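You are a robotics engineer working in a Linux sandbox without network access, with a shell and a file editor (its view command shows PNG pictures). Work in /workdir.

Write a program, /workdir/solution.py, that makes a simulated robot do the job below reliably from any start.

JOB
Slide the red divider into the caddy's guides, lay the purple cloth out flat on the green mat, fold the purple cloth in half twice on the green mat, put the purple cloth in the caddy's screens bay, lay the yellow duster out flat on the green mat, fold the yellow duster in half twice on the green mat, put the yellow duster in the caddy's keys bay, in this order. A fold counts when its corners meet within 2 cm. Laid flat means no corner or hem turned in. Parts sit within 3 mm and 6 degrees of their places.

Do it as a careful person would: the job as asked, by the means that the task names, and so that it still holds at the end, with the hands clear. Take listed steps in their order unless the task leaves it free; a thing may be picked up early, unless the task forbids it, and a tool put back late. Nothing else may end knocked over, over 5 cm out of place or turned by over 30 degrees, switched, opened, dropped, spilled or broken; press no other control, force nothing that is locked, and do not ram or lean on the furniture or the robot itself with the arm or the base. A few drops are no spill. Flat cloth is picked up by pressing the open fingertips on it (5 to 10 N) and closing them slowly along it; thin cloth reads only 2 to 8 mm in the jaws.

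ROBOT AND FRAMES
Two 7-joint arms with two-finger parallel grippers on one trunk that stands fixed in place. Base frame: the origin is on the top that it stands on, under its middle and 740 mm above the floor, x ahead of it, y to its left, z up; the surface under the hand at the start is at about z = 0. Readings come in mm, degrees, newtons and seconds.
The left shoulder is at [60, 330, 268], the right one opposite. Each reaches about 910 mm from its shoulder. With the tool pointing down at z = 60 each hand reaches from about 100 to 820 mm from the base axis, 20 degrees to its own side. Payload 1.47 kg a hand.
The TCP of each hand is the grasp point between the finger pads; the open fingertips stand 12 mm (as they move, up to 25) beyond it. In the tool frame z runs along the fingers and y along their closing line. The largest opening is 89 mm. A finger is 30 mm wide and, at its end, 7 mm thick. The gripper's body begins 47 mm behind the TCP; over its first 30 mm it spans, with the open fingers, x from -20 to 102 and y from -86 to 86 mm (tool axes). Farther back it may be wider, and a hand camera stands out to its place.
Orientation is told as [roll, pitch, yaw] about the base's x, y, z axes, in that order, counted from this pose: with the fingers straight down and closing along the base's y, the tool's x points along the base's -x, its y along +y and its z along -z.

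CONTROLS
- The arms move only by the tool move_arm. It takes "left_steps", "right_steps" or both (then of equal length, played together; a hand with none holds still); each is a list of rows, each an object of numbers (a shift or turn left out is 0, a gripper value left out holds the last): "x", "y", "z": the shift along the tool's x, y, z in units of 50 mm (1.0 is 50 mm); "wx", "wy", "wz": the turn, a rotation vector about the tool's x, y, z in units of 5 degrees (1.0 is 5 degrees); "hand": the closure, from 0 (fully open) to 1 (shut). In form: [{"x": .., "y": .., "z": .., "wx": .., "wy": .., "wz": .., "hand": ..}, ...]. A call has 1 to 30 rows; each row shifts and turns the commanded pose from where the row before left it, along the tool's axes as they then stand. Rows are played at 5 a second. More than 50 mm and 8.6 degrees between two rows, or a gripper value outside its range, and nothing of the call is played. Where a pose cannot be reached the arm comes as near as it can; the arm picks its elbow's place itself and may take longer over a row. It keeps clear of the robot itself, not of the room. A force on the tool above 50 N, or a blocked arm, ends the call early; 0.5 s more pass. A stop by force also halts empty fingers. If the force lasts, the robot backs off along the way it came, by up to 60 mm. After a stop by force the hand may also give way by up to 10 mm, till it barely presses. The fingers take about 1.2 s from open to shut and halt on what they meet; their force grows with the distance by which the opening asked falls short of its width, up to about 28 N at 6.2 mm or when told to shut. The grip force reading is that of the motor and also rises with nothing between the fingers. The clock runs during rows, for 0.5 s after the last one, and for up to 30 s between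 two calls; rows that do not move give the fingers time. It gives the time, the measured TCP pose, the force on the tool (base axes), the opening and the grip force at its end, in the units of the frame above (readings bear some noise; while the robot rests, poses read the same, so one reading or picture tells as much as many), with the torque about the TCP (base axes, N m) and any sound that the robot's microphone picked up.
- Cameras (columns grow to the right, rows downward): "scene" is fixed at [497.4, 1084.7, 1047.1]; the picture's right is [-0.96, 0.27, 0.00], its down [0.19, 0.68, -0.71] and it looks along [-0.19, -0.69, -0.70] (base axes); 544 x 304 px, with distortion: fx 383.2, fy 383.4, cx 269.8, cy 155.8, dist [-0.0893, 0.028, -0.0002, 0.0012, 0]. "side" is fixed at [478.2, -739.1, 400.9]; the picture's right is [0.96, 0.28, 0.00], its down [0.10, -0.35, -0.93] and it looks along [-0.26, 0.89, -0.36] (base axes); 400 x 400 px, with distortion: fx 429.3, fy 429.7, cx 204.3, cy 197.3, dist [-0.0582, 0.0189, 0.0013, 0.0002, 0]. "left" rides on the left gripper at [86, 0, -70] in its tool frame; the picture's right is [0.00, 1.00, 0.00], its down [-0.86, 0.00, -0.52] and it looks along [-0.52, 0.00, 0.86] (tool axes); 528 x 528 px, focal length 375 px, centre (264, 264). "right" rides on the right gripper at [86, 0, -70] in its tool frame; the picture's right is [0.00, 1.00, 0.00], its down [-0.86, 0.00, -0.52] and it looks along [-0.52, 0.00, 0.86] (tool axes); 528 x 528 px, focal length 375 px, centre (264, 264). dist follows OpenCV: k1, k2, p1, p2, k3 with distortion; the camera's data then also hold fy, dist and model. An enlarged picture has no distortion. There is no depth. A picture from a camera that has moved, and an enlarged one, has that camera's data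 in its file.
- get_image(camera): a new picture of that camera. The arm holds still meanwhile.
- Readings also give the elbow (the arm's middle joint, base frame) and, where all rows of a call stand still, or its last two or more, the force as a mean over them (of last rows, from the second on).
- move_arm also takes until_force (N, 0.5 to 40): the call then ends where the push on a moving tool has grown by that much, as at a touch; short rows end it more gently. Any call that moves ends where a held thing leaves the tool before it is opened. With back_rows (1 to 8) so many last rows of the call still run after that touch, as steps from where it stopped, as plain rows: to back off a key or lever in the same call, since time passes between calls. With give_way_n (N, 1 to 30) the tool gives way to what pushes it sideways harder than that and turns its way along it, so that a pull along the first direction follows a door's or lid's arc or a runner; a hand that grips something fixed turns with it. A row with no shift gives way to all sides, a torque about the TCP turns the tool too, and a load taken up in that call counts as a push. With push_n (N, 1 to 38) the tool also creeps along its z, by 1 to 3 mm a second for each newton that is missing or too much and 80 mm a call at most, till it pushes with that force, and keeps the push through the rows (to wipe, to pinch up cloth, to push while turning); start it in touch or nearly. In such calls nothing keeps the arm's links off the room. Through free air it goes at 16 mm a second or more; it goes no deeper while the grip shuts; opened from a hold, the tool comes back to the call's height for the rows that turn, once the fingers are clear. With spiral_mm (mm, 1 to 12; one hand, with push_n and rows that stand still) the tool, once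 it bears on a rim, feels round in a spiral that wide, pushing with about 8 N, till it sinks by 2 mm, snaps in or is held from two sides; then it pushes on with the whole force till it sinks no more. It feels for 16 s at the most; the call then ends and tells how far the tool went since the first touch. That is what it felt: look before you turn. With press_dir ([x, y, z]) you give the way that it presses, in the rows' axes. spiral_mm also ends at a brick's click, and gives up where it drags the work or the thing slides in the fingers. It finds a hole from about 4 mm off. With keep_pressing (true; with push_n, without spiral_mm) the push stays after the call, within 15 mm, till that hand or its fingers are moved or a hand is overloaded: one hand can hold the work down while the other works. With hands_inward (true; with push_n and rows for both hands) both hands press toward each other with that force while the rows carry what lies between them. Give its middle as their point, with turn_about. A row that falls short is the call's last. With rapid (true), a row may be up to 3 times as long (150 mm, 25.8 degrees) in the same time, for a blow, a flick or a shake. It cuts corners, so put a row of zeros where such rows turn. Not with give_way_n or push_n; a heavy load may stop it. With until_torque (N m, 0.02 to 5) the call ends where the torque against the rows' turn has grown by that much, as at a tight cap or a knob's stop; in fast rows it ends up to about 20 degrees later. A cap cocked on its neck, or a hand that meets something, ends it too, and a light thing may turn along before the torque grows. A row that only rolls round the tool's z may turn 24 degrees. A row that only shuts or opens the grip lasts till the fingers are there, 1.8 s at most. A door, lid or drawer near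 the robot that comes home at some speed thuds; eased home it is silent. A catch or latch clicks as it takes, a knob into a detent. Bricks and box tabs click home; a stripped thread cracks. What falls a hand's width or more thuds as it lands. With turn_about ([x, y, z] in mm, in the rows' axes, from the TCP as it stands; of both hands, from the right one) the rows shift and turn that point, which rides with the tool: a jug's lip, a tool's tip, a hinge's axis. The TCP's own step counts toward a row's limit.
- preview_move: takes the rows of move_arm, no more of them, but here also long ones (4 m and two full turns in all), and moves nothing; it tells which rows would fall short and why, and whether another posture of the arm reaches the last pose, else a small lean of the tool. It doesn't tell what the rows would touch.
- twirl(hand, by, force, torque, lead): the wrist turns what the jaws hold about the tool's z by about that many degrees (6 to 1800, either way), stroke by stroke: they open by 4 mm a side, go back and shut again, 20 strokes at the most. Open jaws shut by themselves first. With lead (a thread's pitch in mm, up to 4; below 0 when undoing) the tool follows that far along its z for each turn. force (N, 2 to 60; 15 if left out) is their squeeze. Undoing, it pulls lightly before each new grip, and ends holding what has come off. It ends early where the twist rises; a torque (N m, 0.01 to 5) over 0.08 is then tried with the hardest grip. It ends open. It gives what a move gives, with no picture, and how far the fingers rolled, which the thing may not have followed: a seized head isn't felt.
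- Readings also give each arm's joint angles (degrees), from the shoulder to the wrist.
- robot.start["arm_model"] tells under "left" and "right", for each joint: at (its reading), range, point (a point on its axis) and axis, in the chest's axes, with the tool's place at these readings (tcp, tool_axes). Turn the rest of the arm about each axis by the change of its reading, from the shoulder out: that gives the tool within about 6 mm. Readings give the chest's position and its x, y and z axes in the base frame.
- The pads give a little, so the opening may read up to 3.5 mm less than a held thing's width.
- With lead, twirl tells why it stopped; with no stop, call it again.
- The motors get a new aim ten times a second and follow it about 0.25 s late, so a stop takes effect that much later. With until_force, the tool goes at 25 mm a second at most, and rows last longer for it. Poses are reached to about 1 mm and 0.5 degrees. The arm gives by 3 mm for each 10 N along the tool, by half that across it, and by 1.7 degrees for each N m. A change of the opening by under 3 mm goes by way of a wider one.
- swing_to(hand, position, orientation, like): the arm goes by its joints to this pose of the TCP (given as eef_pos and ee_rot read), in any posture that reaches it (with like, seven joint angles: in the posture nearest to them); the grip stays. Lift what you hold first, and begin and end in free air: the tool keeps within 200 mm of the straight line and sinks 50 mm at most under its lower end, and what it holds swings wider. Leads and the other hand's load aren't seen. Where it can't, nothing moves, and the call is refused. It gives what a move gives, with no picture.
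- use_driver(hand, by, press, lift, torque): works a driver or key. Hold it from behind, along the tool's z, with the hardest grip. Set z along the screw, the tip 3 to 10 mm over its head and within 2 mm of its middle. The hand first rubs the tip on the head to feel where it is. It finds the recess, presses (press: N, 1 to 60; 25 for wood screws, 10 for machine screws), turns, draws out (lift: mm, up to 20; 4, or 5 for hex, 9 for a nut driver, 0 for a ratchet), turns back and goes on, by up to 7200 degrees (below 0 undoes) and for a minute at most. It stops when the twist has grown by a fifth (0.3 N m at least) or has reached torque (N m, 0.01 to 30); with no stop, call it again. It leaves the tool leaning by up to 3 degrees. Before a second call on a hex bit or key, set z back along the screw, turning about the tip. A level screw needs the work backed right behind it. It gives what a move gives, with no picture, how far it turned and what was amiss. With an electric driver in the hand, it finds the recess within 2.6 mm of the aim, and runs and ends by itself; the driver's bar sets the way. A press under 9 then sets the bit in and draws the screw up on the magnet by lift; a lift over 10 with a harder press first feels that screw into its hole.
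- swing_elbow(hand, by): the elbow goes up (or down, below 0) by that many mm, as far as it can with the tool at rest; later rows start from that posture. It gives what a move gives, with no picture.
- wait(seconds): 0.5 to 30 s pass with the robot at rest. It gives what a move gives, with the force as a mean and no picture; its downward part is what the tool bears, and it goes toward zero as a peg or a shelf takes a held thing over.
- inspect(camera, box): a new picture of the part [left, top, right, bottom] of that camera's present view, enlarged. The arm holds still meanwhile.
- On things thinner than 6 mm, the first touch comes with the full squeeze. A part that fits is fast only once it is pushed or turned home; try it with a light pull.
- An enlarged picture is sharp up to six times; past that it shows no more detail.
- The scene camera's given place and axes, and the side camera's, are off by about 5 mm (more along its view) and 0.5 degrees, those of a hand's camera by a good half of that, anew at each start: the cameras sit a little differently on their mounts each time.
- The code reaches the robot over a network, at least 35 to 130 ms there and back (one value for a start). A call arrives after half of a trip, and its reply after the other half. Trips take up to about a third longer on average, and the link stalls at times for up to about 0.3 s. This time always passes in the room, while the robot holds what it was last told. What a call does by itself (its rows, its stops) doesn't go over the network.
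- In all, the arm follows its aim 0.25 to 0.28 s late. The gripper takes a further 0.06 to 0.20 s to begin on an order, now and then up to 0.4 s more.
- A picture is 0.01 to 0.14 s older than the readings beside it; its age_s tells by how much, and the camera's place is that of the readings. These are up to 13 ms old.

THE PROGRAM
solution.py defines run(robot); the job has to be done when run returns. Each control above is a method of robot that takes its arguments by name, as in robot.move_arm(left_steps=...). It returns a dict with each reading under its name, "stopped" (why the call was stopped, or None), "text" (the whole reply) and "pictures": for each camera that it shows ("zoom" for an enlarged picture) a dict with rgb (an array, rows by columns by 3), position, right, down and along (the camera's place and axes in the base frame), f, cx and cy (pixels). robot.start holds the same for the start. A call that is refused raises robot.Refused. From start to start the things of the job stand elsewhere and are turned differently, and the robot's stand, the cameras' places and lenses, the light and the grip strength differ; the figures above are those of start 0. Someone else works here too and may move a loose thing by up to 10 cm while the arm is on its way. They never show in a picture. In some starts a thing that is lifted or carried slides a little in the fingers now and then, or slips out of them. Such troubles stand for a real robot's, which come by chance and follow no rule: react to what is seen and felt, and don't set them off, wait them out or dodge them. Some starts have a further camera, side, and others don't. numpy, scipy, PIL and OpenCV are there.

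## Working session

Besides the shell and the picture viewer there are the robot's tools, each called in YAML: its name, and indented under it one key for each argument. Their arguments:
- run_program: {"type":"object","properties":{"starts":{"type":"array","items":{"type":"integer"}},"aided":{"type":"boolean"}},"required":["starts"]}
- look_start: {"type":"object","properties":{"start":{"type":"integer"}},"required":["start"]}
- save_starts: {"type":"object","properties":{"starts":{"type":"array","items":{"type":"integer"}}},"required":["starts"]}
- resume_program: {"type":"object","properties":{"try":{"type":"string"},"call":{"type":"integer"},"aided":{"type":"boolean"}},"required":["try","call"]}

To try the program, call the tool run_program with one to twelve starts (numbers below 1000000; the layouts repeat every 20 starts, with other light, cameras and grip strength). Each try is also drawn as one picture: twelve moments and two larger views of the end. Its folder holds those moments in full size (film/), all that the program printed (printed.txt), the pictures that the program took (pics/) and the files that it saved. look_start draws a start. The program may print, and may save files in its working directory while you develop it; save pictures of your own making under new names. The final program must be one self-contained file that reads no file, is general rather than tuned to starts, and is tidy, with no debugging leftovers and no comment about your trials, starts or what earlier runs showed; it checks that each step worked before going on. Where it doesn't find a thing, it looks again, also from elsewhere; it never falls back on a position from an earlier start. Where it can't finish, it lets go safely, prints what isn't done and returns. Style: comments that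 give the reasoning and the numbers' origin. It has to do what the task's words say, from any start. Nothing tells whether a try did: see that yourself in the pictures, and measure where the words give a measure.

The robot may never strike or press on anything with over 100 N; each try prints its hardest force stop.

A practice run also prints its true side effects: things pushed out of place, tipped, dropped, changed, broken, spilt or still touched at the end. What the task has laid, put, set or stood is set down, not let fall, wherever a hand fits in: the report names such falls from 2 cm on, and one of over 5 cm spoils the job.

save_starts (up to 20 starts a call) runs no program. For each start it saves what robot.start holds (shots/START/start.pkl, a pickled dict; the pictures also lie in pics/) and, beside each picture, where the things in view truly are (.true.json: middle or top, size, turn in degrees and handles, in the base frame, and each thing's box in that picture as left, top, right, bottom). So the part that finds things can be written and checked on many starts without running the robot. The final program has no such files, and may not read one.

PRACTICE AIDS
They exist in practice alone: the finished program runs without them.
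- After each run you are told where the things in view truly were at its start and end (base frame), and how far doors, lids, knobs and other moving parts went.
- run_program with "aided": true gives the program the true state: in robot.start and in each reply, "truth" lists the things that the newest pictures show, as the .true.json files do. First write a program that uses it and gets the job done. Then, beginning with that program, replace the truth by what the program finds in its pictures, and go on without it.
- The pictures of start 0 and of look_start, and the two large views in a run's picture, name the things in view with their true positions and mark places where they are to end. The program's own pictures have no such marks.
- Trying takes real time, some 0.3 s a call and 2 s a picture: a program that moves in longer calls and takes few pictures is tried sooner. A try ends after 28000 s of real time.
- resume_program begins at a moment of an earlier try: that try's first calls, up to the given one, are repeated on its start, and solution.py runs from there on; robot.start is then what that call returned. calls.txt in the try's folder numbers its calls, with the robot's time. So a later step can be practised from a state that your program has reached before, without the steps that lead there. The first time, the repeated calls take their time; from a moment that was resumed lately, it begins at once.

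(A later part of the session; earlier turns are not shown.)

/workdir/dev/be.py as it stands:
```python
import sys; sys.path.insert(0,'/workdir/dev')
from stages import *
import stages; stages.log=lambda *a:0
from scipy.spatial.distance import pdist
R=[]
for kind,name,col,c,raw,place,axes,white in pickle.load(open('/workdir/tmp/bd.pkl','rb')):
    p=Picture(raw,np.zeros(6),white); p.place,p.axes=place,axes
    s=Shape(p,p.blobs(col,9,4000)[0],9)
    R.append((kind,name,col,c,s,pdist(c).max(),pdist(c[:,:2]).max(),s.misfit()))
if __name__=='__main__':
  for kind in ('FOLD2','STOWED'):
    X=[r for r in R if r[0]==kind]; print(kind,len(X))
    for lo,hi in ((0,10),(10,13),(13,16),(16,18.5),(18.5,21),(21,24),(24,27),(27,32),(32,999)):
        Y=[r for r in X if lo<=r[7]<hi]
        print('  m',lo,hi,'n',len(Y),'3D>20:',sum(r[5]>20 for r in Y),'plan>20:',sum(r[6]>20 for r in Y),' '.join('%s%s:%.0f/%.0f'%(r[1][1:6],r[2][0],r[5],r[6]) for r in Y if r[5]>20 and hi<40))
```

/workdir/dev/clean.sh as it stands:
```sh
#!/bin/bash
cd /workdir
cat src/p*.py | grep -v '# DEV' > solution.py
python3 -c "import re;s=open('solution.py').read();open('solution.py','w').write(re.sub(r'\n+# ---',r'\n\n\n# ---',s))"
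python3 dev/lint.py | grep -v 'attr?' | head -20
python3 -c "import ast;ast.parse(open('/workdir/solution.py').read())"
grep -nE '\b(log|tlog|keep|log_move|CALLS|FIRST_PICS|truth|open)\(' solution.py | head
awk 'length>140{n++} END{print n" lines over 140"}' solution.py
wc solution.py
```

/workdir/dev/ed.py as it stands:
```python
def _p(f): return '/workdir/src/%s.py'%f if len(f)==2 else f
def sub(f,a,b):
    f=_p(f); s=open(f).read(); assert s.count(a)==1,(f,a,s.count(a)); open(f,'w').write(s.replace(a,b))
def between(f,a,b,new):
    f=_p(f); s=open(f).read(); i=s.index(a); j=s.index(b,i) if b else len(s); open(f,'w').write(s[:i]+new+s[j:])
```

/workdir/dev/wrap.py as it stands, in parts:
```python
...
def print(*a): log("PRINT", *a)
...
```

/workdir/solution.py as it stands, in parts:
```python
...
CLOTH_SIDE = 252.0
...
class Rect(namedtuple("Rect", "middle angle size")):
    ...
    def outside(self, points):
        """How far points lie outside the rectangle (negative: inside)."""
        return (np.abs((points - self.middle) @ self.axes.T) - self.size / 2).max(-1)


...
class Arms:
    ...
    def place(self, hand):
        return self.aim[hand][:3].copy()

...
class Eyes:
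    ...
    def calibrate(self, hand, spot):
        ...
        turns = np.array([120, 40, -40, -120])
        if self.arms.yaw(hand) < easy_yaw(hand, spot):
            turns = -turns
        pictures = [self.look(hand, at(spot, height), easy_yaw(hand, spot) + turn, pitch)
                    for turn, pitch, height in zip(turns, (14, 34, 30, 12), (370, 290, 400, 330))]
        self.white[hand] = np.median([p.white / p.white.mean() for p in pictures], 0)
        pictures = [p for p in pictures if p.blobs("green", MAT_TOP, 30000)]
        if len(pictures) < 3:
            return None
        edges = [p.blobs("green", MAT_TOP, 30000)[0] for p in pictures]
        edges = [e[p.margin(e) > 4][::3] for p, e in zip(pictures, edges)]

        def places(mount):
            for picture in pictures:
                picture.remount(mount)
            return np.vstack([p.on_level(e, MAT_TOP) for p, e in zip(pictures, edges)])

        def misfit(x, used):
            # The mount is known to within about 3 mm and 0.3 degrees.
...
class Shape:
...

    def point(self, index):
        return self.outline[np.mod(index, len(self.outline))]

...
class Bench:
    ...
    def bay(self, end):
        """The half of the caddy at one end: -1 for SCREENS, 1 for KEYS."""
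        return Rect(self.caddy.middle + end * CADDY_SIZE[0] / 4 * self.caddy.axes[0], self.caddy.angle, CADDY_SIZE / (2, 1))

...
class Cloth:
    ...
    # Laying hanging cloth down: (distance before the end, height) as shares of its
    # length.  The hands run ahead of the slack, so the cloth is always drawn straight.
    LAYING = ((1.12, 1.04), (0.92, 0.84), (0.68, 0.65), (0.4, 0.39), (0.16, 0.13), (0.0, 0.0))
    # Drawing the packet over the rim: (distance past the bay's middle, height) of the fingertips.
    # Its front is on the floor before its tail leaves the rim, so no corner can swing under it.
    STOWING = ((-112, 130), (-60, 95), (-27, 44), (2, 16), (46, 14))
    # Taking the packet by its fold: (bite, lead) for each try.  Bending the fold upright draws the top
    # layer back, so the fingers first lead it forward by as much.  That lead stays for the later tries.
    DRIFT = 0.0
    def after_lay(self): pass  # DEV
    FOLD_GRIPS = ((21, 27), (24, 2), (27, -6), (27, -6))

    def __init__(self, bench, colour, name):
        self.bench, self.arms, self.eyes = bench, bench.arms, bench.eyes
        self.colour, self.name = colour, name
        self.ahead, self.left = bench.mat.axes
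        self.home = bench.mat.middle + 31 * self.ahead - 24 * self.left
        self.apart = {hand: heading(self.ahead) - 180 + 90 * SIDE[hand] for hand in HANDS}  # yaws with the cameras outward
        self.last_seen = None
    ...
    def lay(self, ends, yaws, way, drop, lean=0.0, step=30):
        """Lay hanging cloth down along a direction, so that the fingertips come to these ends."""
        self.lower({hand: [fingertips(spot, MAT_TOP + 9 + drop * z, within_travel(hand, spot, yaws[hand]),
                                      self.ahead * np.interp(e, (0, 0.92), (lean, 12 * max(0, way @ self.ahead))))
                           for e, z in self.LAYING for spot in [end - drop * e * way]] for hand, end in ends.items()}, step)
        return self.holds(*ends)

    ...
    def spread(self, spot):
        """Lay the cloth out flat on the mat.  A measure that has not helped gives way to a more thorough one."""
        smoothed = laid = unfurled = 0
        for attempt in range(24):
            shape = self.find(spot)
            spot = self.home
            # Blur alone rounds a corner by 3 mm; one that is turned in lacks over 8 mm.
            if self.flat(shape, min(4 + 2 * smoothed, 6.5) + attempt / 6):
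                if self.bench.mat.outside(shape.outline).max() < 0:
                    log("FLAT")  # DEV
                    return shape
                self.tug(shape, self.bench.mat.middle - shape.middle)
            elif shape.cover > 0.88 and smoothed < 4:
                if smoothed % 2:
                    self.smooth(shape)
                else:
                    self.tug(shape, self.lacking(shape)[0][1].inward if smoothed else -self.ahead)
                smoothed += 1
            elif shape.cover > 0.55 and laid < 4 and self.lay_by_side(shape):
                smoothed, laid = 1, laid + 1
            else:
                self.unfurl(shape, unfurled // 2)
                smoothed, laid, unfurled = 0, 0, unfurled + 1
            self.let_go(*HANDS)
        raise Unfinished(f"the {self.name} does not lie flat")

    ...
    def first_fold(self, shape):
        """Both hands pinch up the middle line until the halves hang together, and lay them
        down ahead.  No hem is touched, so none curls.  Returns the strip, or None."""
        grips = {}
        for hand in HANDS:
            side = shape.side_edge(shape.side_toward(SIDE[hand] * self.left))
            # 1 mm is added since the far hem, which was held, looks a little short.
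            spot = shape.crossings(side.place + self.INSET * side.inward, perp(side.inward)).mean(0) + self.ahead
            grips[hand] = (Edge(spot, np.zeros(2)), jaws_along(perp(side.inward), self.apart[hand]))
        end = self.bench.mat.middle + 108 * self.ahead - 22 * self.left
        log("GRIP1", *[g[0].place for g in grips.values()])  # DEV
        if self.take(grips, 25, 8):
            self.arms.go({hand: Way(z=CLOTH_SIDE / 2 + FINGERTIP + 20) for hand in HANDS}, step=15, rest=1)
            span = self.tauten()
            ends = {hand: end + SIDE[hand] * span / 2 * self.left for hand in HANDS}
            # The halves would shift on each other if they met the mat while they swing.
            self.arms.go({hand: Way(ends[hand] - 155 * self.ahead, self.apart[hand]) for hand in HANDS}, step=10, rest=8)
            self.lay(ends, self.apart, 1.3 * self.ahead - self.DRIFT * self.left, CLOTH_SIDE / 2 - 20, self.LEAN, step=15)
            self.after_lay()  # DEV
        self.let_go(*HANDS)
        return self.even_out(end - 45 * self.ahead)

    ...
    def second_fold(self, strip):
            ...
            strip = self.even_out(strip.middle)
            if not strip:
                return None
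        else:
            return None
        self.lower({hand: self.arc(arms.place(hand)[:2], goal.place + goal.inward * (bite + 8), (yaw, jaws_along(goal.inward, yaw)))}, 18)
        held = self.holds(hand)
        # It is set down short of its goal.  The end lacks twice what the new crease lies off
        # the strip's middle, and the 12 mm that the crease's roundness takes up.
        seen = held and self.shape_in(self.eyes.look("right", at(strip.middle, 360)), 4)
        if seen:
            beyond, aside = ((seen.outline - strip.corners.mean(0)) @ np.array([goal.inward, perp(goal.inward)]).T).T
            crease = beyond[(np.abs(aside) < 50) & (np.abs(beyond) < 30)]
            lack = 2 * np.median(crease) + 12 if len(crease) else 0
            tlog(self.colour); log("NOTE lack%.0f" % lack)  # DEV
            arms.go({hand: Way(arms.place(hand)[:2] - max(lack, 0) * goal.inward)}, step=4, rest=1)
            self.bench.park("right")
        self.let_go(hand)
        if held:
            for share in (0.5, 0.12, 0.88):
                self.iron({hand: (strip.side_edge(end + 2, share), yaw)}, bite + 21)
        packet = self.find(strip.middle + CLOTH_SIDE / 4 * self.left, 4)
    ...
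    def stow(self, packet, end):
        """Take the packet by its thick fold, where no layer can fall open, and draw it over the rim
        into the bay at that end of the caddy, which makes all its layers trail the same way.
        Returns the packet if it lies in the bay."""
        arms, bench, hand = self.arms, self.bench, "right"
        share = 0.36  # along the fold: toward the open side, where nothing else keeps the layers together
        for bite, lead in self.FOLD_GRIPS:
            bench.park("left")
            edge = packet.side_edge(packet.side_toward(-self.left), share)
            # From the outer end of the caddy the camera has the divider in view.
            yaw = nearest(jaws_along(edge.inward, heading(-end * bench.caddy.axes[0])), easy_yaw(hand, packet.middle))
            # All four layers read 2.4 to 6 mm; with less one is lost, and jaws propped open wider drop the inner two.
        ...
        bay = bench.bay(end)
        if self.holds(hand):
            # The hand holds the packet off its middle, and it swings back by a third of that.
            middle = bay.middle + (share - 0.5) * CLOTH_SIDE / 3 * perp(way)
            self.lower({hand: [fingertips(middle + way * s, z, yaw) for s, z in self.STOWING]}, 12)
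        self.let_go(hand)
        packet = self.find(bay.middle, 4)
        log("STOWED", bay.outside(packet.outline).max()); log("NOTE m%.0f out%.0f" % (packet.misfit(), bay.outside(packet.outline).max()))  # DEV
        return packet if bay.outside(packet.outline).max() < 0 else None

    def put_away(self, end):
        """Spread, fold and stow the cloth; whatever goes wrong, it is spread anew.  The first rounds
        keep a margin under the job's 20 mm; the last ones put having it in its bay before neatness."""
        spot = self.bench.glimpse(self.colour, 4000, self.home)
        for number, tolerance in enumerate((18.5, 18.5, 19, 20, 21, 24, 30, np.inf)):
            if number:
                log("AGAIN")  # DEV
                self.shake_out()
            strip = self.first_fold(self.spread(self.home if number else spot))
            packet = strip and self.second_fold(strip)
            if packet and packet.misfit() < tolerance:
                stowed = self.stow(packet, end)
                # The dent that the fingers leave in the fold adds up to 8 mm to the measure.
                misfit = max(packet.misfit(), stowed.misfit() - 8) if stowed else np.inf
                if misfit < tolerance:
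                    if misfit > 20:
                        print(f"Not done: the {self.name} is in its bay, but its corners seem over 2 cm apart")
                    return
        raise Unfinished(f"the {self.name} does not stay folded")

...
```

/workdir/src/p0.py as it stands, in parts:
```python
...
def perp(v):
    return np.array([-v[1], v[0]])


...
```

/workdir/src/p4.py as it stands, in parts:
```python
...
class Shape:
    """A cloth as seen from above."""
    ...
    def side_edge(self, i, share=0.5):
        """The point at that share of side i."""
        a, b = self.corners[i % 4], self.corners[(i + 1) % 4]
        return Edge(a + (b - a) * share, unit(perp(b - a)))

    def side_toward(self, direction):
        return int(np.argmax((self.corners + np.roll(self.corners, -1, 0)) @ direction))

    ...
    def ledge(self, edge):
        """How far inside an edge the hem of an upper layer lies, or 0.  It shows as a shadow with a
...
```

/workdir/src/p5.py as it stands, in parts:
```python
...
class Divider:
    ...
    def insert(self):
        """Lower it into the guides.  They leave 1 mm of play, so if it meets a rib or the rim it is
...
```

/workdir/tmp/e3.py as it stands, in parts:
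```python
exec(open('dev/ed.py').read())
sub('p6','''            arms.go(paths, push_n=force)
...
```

View /workdir/tmp/m.png

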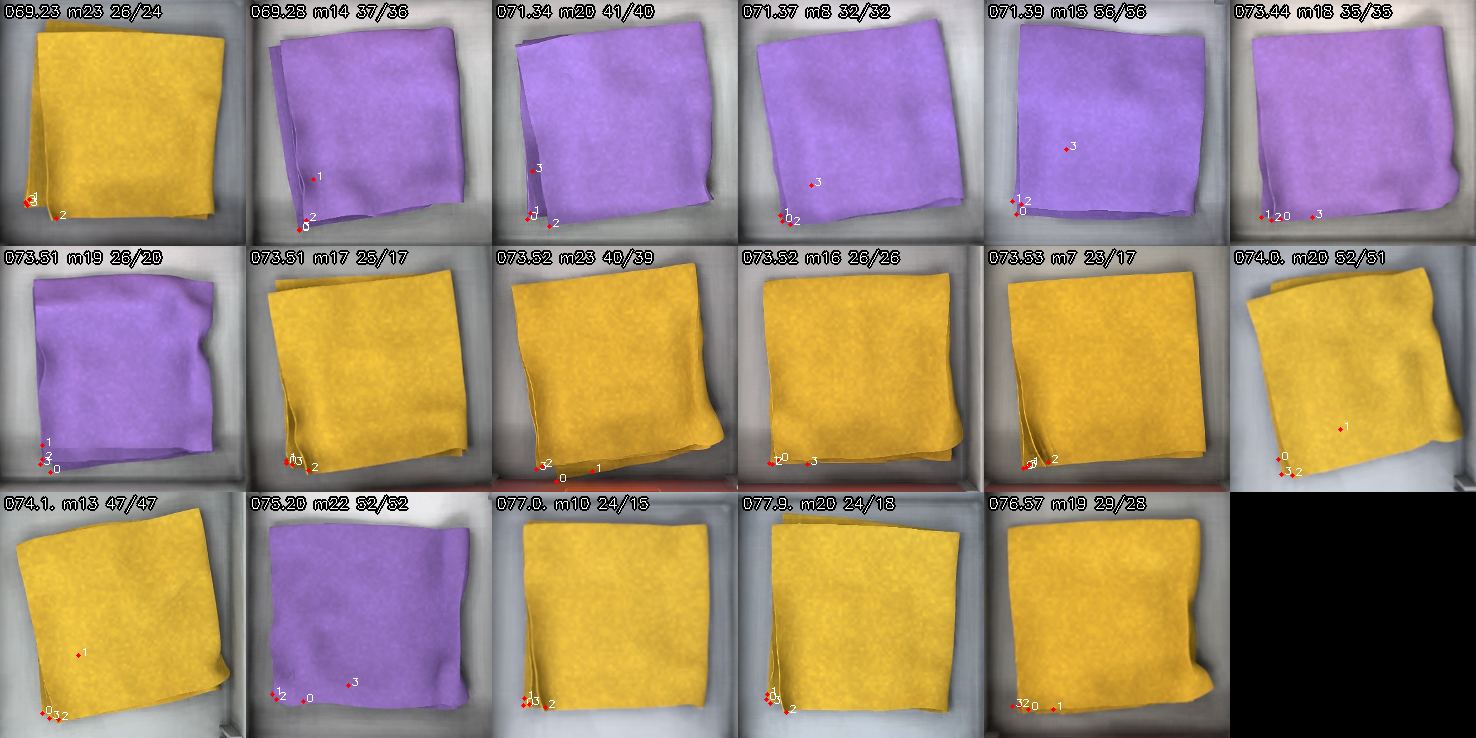

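```bash
cd /workdir && cat > tmp/v2.py <<'EOF'
import sys; sys.path.insert(0,'/workdir/dev')
from be import *
import be
Shape.ledge.__globals__['log']=lambda *a:0
A,Lf=np.array([1.,0]),np.array([0,1.])
out=[]
for kind,name,col,c,s,d3,d2,m in R:
    if kind!='STOWED' or m>27: continue
    i=s.side_toward(-Lf); e=s.side_edge(i,0); al=-perp(e.inward)
    u=(s.outline-e.place)@al; v=-(s.outline-e.place)@e.inward
    prof=np.array([v[(np.abs(u-x)<3)].max() if (np.abs(u-x)<3).any() else np.nan for x in range(5,120,5)])
    ear=np.nanmax(prof[:6])-np.nanmin(prof[5:11])
    j=s.side_toward(Lf)
    led=s.ledge(s.side_edge(j,0.84))
    bot=np.argmin(c[:,2]+0.01*c[:,1]); top=np.argmax(c[:,2])
    out.append((ear,'%s %s m%2.0f ear%4.1f led%4.1f 3D %2.0f/%2.0f bot%+3d top%+3d %s'%(name[1:6],col[0],m,ear,led,d3,d2,c[bot,1]-c[:,1].max(),c[top,1]-c[:,1].max(),'***' if d2>20.5 else '*  ' if d3>20.5 else '   ')))
out.sort(reverse=True); n=(len(out)+2)//3
for k in range(n): print(' | '.join(o[1] for o in out[k::n]))
EOF
python3 tmp/v2.py
```

```text
76.57 y m19 ear14.7 led 0.0 3D 29/28 bot-28 top -5 *** | 76.58 p m 8 ear 2.4 led 7.5 3D 14/10 bot -9 top -1     | 69.28 p m14 ear 0.6 led 8.0 3D 37/36 bot +0 top -5 ***
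74.8. p m21 ear10.1 led 0.0 3D 22/21 bot-21 top -4 *** | 71.42 p m24 ear 2.4 led13.0 3D 23/23 bot-23 top-15 *** | 69.24 p m23 ear 0.5 led 9.5 3D 20/18 bot -9 top-13    
69.20 p m22 ear 9.9 led10.5 3D 19/16 bot-12 top +0     | 75.29 y m 7 ear 2.3 led 7.0 3D 14/ 9 bot -8 top -2     | 76.65 p m15 ear 0.5 led 0.0 3D 12/ 9 bot -9 top +0    
73.52 y m23 ear 9.5 led 0.0 3D 40/39 bot-39 top -4 *** | 76.56 y m12 ear 2.1 led 0.0 3D 15/ 7 bot -3 top -2     | 71.41 p m18 ear 0.5 led 8.0 3D 14/10 bot -4 top +0    
73.51 p m12 ear 9.0 led 7.0 3D 22/20 bot-20 top-13 *   | 73.49 y m12 ear 2.1 led 7.0 3D 15/ 9 bot -7 top -5     | 71.37 y m10 ear 0.5 led 9.0 3D 14/ 9 bot -4 top -9    
73.55 p m10 ear 8.4 led 0.0 3D  9/ 7 bot -6 top +0     | 77.12 y m21 ear 2.1 led 7.0 3D 21/19 bot -5 top-11 *   | 71.38 y m14 ear 0.4 led 6.0 3D 19/ 9 bot -3 top -8    
75.20 p m22 ear 8.2 led 0.0 3D 52/52 bot-52 top -3 *** | 76.62 y m10 ear 2.0 led 0.0 3D 11/10 bot-10 top -1     | 73.50 p m14 ear 0.4 led 6.5 3D 10/ 8 bot -4 top -2    
73.54 p m13 ear 7.1 led 0.0 3D 16/11 bot -3 top -6     | 69.29 y m11 ear 2.0 led 0.0 3D 16/16 bot -9 top-16     | 75.21 y m24 ear 0.4 led 6.5 3D 24/18 bot -1 top-14 *  
73.55 y m10 ear 6.7 led10.5 3D 20/17 bot-10 top-17     | 71.40 p m 8 ear 2.0 led 6.5 3D 14/ 5 bot -5 top -4     | 71.38 p m 9 ear 0.4 led 0.0 3D 13/ 6 bot -4 top -4    
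76.63 y m22 ear 6.6 led 0.0 3D 20/20 bot-14 top -2     | 76.59 y m14 ear 1.9 led 7.0 3D 20/13 bot -6 top-12     | 69.24 p m 9 ear 0.4 led 9.5 3D 22/13 bot -4 top -6 *  
76.60 p m20 ear 6.6 led 9.5 3D 16/13 bot -8 top +0     | 73.45 y m13 ear 1.8 led 9.0 3D 18/10 bot -6 top -9     | 75.26 p m18 ear 0.4 led 7.0 3D 14/12 bot -4 top-10    
76.66 p m13 ear 6.4 led 6.0 3D 20/15 bot +0 top -8     | 71.33 p m25 ear 1.8 led 0.0 3D 53/53 bot-12 top -9 *** | 73.53 p m17 ear 0.3 led 6.5 3D 11/ 9 bot -3 top -7    
73.49 p m13 ear 5.8 led 0.0 3D 20/19 bot-19 top -7     | 76.62 p m13 ear 1.8 led10.0 3D 17/ 8 bot -5 top -7     | 69.21 y m 7 ear 0.3 led 9.0 3D 17/10 bot -3 top -7    
76.63 p m22 ear 5.0 led 0.0 3D  9/ 7 bot -4 top -3     | 74.4. y m 7 ear 1.7 led 9.0 3D 17/ 9 bot -6 top -8     | 73.48 p m12 ear 0.3 led 6.0 3D 21/21 bot -2 top -9 ***
77.2. y m17 ear 4.9 led 8.0 3D 19/19 bot-13 top-11     | 74.7. y m13 ear 1.6 led 7.0 3D 17/10 bot -7 top -6     | 76.59 p m10 ear 0.3 led 0.0 3D 11/ 9 bot -8 top +0    
73.47 p m19 ear 4.7 led13.5 3D 19/19 bot -8 top +0     | 71.36 y m 8 ear 1.5 led 7.0 3D 20/18 bot -6 top -5     | 76.65 y m11 ear 0.3 led 7.0 3D 19/18 bot -2 top +0    
76.64 p m27 ear 4.6 led12.5 3D 21/19 bot-15 top-15 *   | 74.2. y m12 ear 1.4 led 0.0 3D 20/20 bot-19 top -7     | 77.0. y m10 ear 0.3 led 6.0 3D 24/15 bot -1 top-15 *  
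75.24 y m15 ear 4.6 led14.5 3D 17/16 bot -1 top -3     | 73.48 y m 8 ear 1.4 led 7.0 3D 18/10 bot -8 top-10     | 76.56 p m11 ear 0.2 led 6.0 3D 13/ 8 bot -6 top -1    
73.47 y m14 ear 4.5 led 8.5 3D 22/15 bot -9 top-15 *   | 71.36 p m 9 ear 1.3 led 6.5 3D 14/ 7 bot -7 top -4     | 71.39 y m15 ear 0.2 led 6.5 3D 15/10 bot -5 top-10    
69.23 y m23 ear 4.4 led12.5 3D 26/24 bot -3 top-21 *** | 76.61 y m13 ear 1.3 led 8.0 3D 16/ 7 bot -4 top -6     | 76.57 p m24 ear 0.2 led11.0 3D 18/16 bot -7 top +0    
73.52 y m16 ear 4.4 led 0.0 3D 26/26 bot-26 top -6 *** | 74.3. y m 8 ear 1.2 led 0.0 3D  8/ 5 bot -3 top -4     | 75.31 y m16 ear 0.2 led 0.0 3D 18/ 9 bot -1 top -6    
73.46 y m10 ear 4.4 led 0.0 3D 18/15 bot-14 top -4     | 74.6. y m 8 ear 1.2 led10.0 3D 18/10 bot -6 top -9     | 77.1. y m11 ear 0.2 led 6.5 3D 20/12 bot +0 top-12    
76.61 p m 9 ear 4.4 led 6.5 3D 14/10 bot-10 top -2     | 69.25 y m11 ear 1.1 led 8.5 3D 18/14 bot -5 top-14     | 71.39 p m15 ear 0.2 led 0.0 3D 56/56 bot-37 top +0 ***
73.54 y m13 ear 4.0 led 9.5 3D 22/13 bot +0 top-13 *   | 69.30 y m15 ear 1.1 led12.0 3D 17/15 bot -6 top-14     | 73.44 y m13 ear 0.1 led12.0 3D 22/19 bot-18 top +0 *  
76.67 y m 9 ear 3.9 led 8.0 3D 17/ 7 bot -5 top -7     | 71.42 y m22 ear 1.1 led11.0 3D 19/17 bot -4 top -2     | 73.45 p m10 ear 0.1 led 0.0 3D 17/17 bot -1 top +0    
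69.28 p m26 ear 3.8 led15.0 3D 21/21 bot-10 top-18 *** | 73.46 p m18 ear 1.0 led 0.0 3D 13/10 bot -4 top -1     | 73.55 y m20 ear 0.0 led 8.0 3D 20/16 bot -1 top -3    
71.34 y m24 ear 3.4 led 0.0 3D 21/13 bot -3 top -5 *   | 71.41 y m 7 ear 0.9 led 7.0 3D 14/ 5 bot -5 top -5     | 73.51 p m24 ear 0.0 led 7.5 3D 15/14 bot -4 top-10    
74.1. y m13 ear 3.4 led 0.0 3D 47/47 bot-25 top-11 *** | 71.32 y m14 ear 0.9 led 0.0 3D 15/ 9 bot -8 top -8     | 76.64 y m22 ear 0.0 led 7.5 3D 19/13 bot -3 top -7    
73.44 p m18 ear 3.3 led 6.0 3D 35/35 bot-35 top -7 *** | 76.60 y m14 ear 0.9 led 7.0 3D 13/ 7 bot -6 top -2     | 77.9. y m20 ear 0.0 led 9.5 3D 24/18 bot -1 top-14 *  
77.16 y m22 ear 2.8 led12.5 3D 20/19 bot-12 top-17     | 76.66 y m21 ear 0.9 led 8.0 3D 21/18 bot -4 top-16 *   | 77.14 y m20 ear 0.0 led 0.0 3D 17/17 bot -2 top -5    
73.50 y m 9 ear 2.7 led 0.0 3D 15/ 6 bot -3 top -3     | 73.51 p m19 ear 0.9 led 0.0 3D 26/20 bot -7 top -1 *   | 75.27 p m 9 ear 0.0 led 6.5 3D 13/11 bot -4 top -9    
75.23 y m15 ear 2.7 led 9.5 3D 19/12 bot -9 top-11     | 74.11 p m 7 ear 0.8 led 0.0 3D 12/10 bot-10 top -3     | 73.52 p m13 ear 0.0 led10.0 3D 16/ 7 bot -1 top -6    
74.0. y m20 ear 2.6 led 0.0 3D 52/51 bot-43 top-10 *** | 71.35 p m11 ear 0.8 led 0.0 3D 13/ 6 bot -3 top +0     | 73.51 y m17 ear 0.0 led 6.0 3D 25/17 bot +0 top-15 *  
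71.40 y m 7 ear 2.5 led 0.0 3D 14/ 5 bot -5 top -3     | 75.30 y m22 ear 0.8 led 8.0 3D 16/15 bot -7 top-13     | 73.47 p m14 ear 0.0 led 0.0 3D 19/13 bot -7 top -9    
76.58 y m12 ear 2.5 led 7.5 3D 17/14 bot-14 top-10     | 75.22 p m19 ear 0.7 led 0.0 3D 14/11 bot -3 top -3     | 71.37 p m 8 ear 0.0 led 6.0 3D 32/32 bot-21 top -7 ***
69.27 y m13 ear 2.4 led 0.0 3D 15/10 bot -5 top -3     | 73.53 y m 7 ear 0.6 led 6.0 3D 23/17 bot -4 top-17 *   | 71.34 p m20 ear 0.0 led11.5 3D 41/40 bot -3 top -2 ***
77.3. y m18 ear 2.4 led 8.5 3D 17/10 bot -3 top -1     | 77.8. y m19 ear 0.6 led 8.5 3D 16/15 bot -6 top -4     | 69.23 y m13 ear 0.0 led 7.0 3D 11/ 6 bot -6 top -2    
```

```bash
cd /workdir && cat > tmp/e4.py <<'EOF'
exec(open('dev/ed.py').read())
sub('p6','''    DRIFT = 0.0
    def after_lay(self): pass  # DEV
''','')
sub('p6','''            self.lay(ends, self.apart, 1.3 * self.ahead - self.DRIFT * self.left, CLOTH_SIDE / 2 - 20, self.LEAN, step=15)
            self.after_lay()  # DEV
''','''            # The left hem is curled where it was held; laying a little to the right tips that curl outward, not under.
            self.lay(ends, self.apart, 1.3 * self.ahead - 0.2 * self.left, CLOTH_SIDE / 2 - 20, self.LEAN, step=15)
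''')
sub('p6','and the 12 mm that the crease','and the 14 mm that the crease')
sub('p6','2 * np.median(crease) + 12','2 * np.median(crease) + 14')
sub('p6','min(4 + 2 * smoothed, 6.5)','min(4 + 2 * smoothed, 7.5)')
sub('p6','''        Returns the packet if it lies in the bay."""''','''        Returns about how far its corners are apart there, or infinity if it is not in the bay."""''')
sub('p6','''        else:
            return None
        start = arms.place(hand)[:2]''','''        else:
            return np.inf
        start = arms.place(hand)[:2]''')
sub('p6','''        return packet if bay.outside(packet.outline).max() < 0 else None
''','''        if bay.outside(packet.outline).max() > 0:
            return np.inf
        # The fingers' dent adds about 5 mm to the measure.  Where the fold swells beside
        # that dent, the lowest layer has been drawn in by over twice as much.
        return max(packet.misfit() - 5, 2.5 * packet.swelling(packet.side_toward(way)))
''')
sub('p6','''                stowed = self.stow(packet, end)
                # The dent that the fingers leave in the fold adds up to 8 mm to the measure.
                misfit = max(packet.misfit(), stowed.misfit() - 8) if stowed else np.inf
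''','''                misfit = max(packet.misfit(), self.stow(packet, end))
''')
sub('p4','''    def point(self, index):''','''    def swelling(self, i):
        """How far the first quarter of side i stands out beyond the second one."""
        edge = self.side_edge(i, 0)
        along, out = ((edge.place - self.outline) @ np.array([perp(edge.inward), edge.inward]).T).T
        profile = [out[np.abs(along - way) < 3].max(initial=-CLOTH_SIDE) for way in range(5, 60, 5)]
        return max(profile[:6]) - min(profile[5:])

    def point(self, index):''')
EOF
python3 tmp/e4.py; dev/clean.sh; cat > tmp/v3.py <<'EOF'
import sys; sys.path.insert(0,'/workdir/dev')
from be import *
X=[(max(m-5,2.5*s.swelling(s.side_toward(np.array([0,-1.])))),name,d3,d2) for kind,name,col,c,s,d3,d2,m in R if kind=='STOWED' and name>'073']
for f in (lambda x:x<18.5,lambda x:x>=18.5):
    Y=[x for x in X if f(x[0])]; print(len(Y),sum(y[2]>20.5 for y in Y),sum(y[3]>20.5 for y in Y))
print([(x[1],round(x[0])) for x in X if x[1][:3]=='076' and x[0]>17])
EOF
python3 tmp/v3.py; cp solution.py old/clean078.py; diff old/clean076.py solution.py | grep -c '^[<>]'
```

```text
unused ['run']
 lines over 140
 1466  9526 77837 solution.py
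70 15 5
20 17 12
[('076.57', 19), ('076.57', 37), ('076.64', 22), ('076.64', 17), ('076.67', 22)]
32
```

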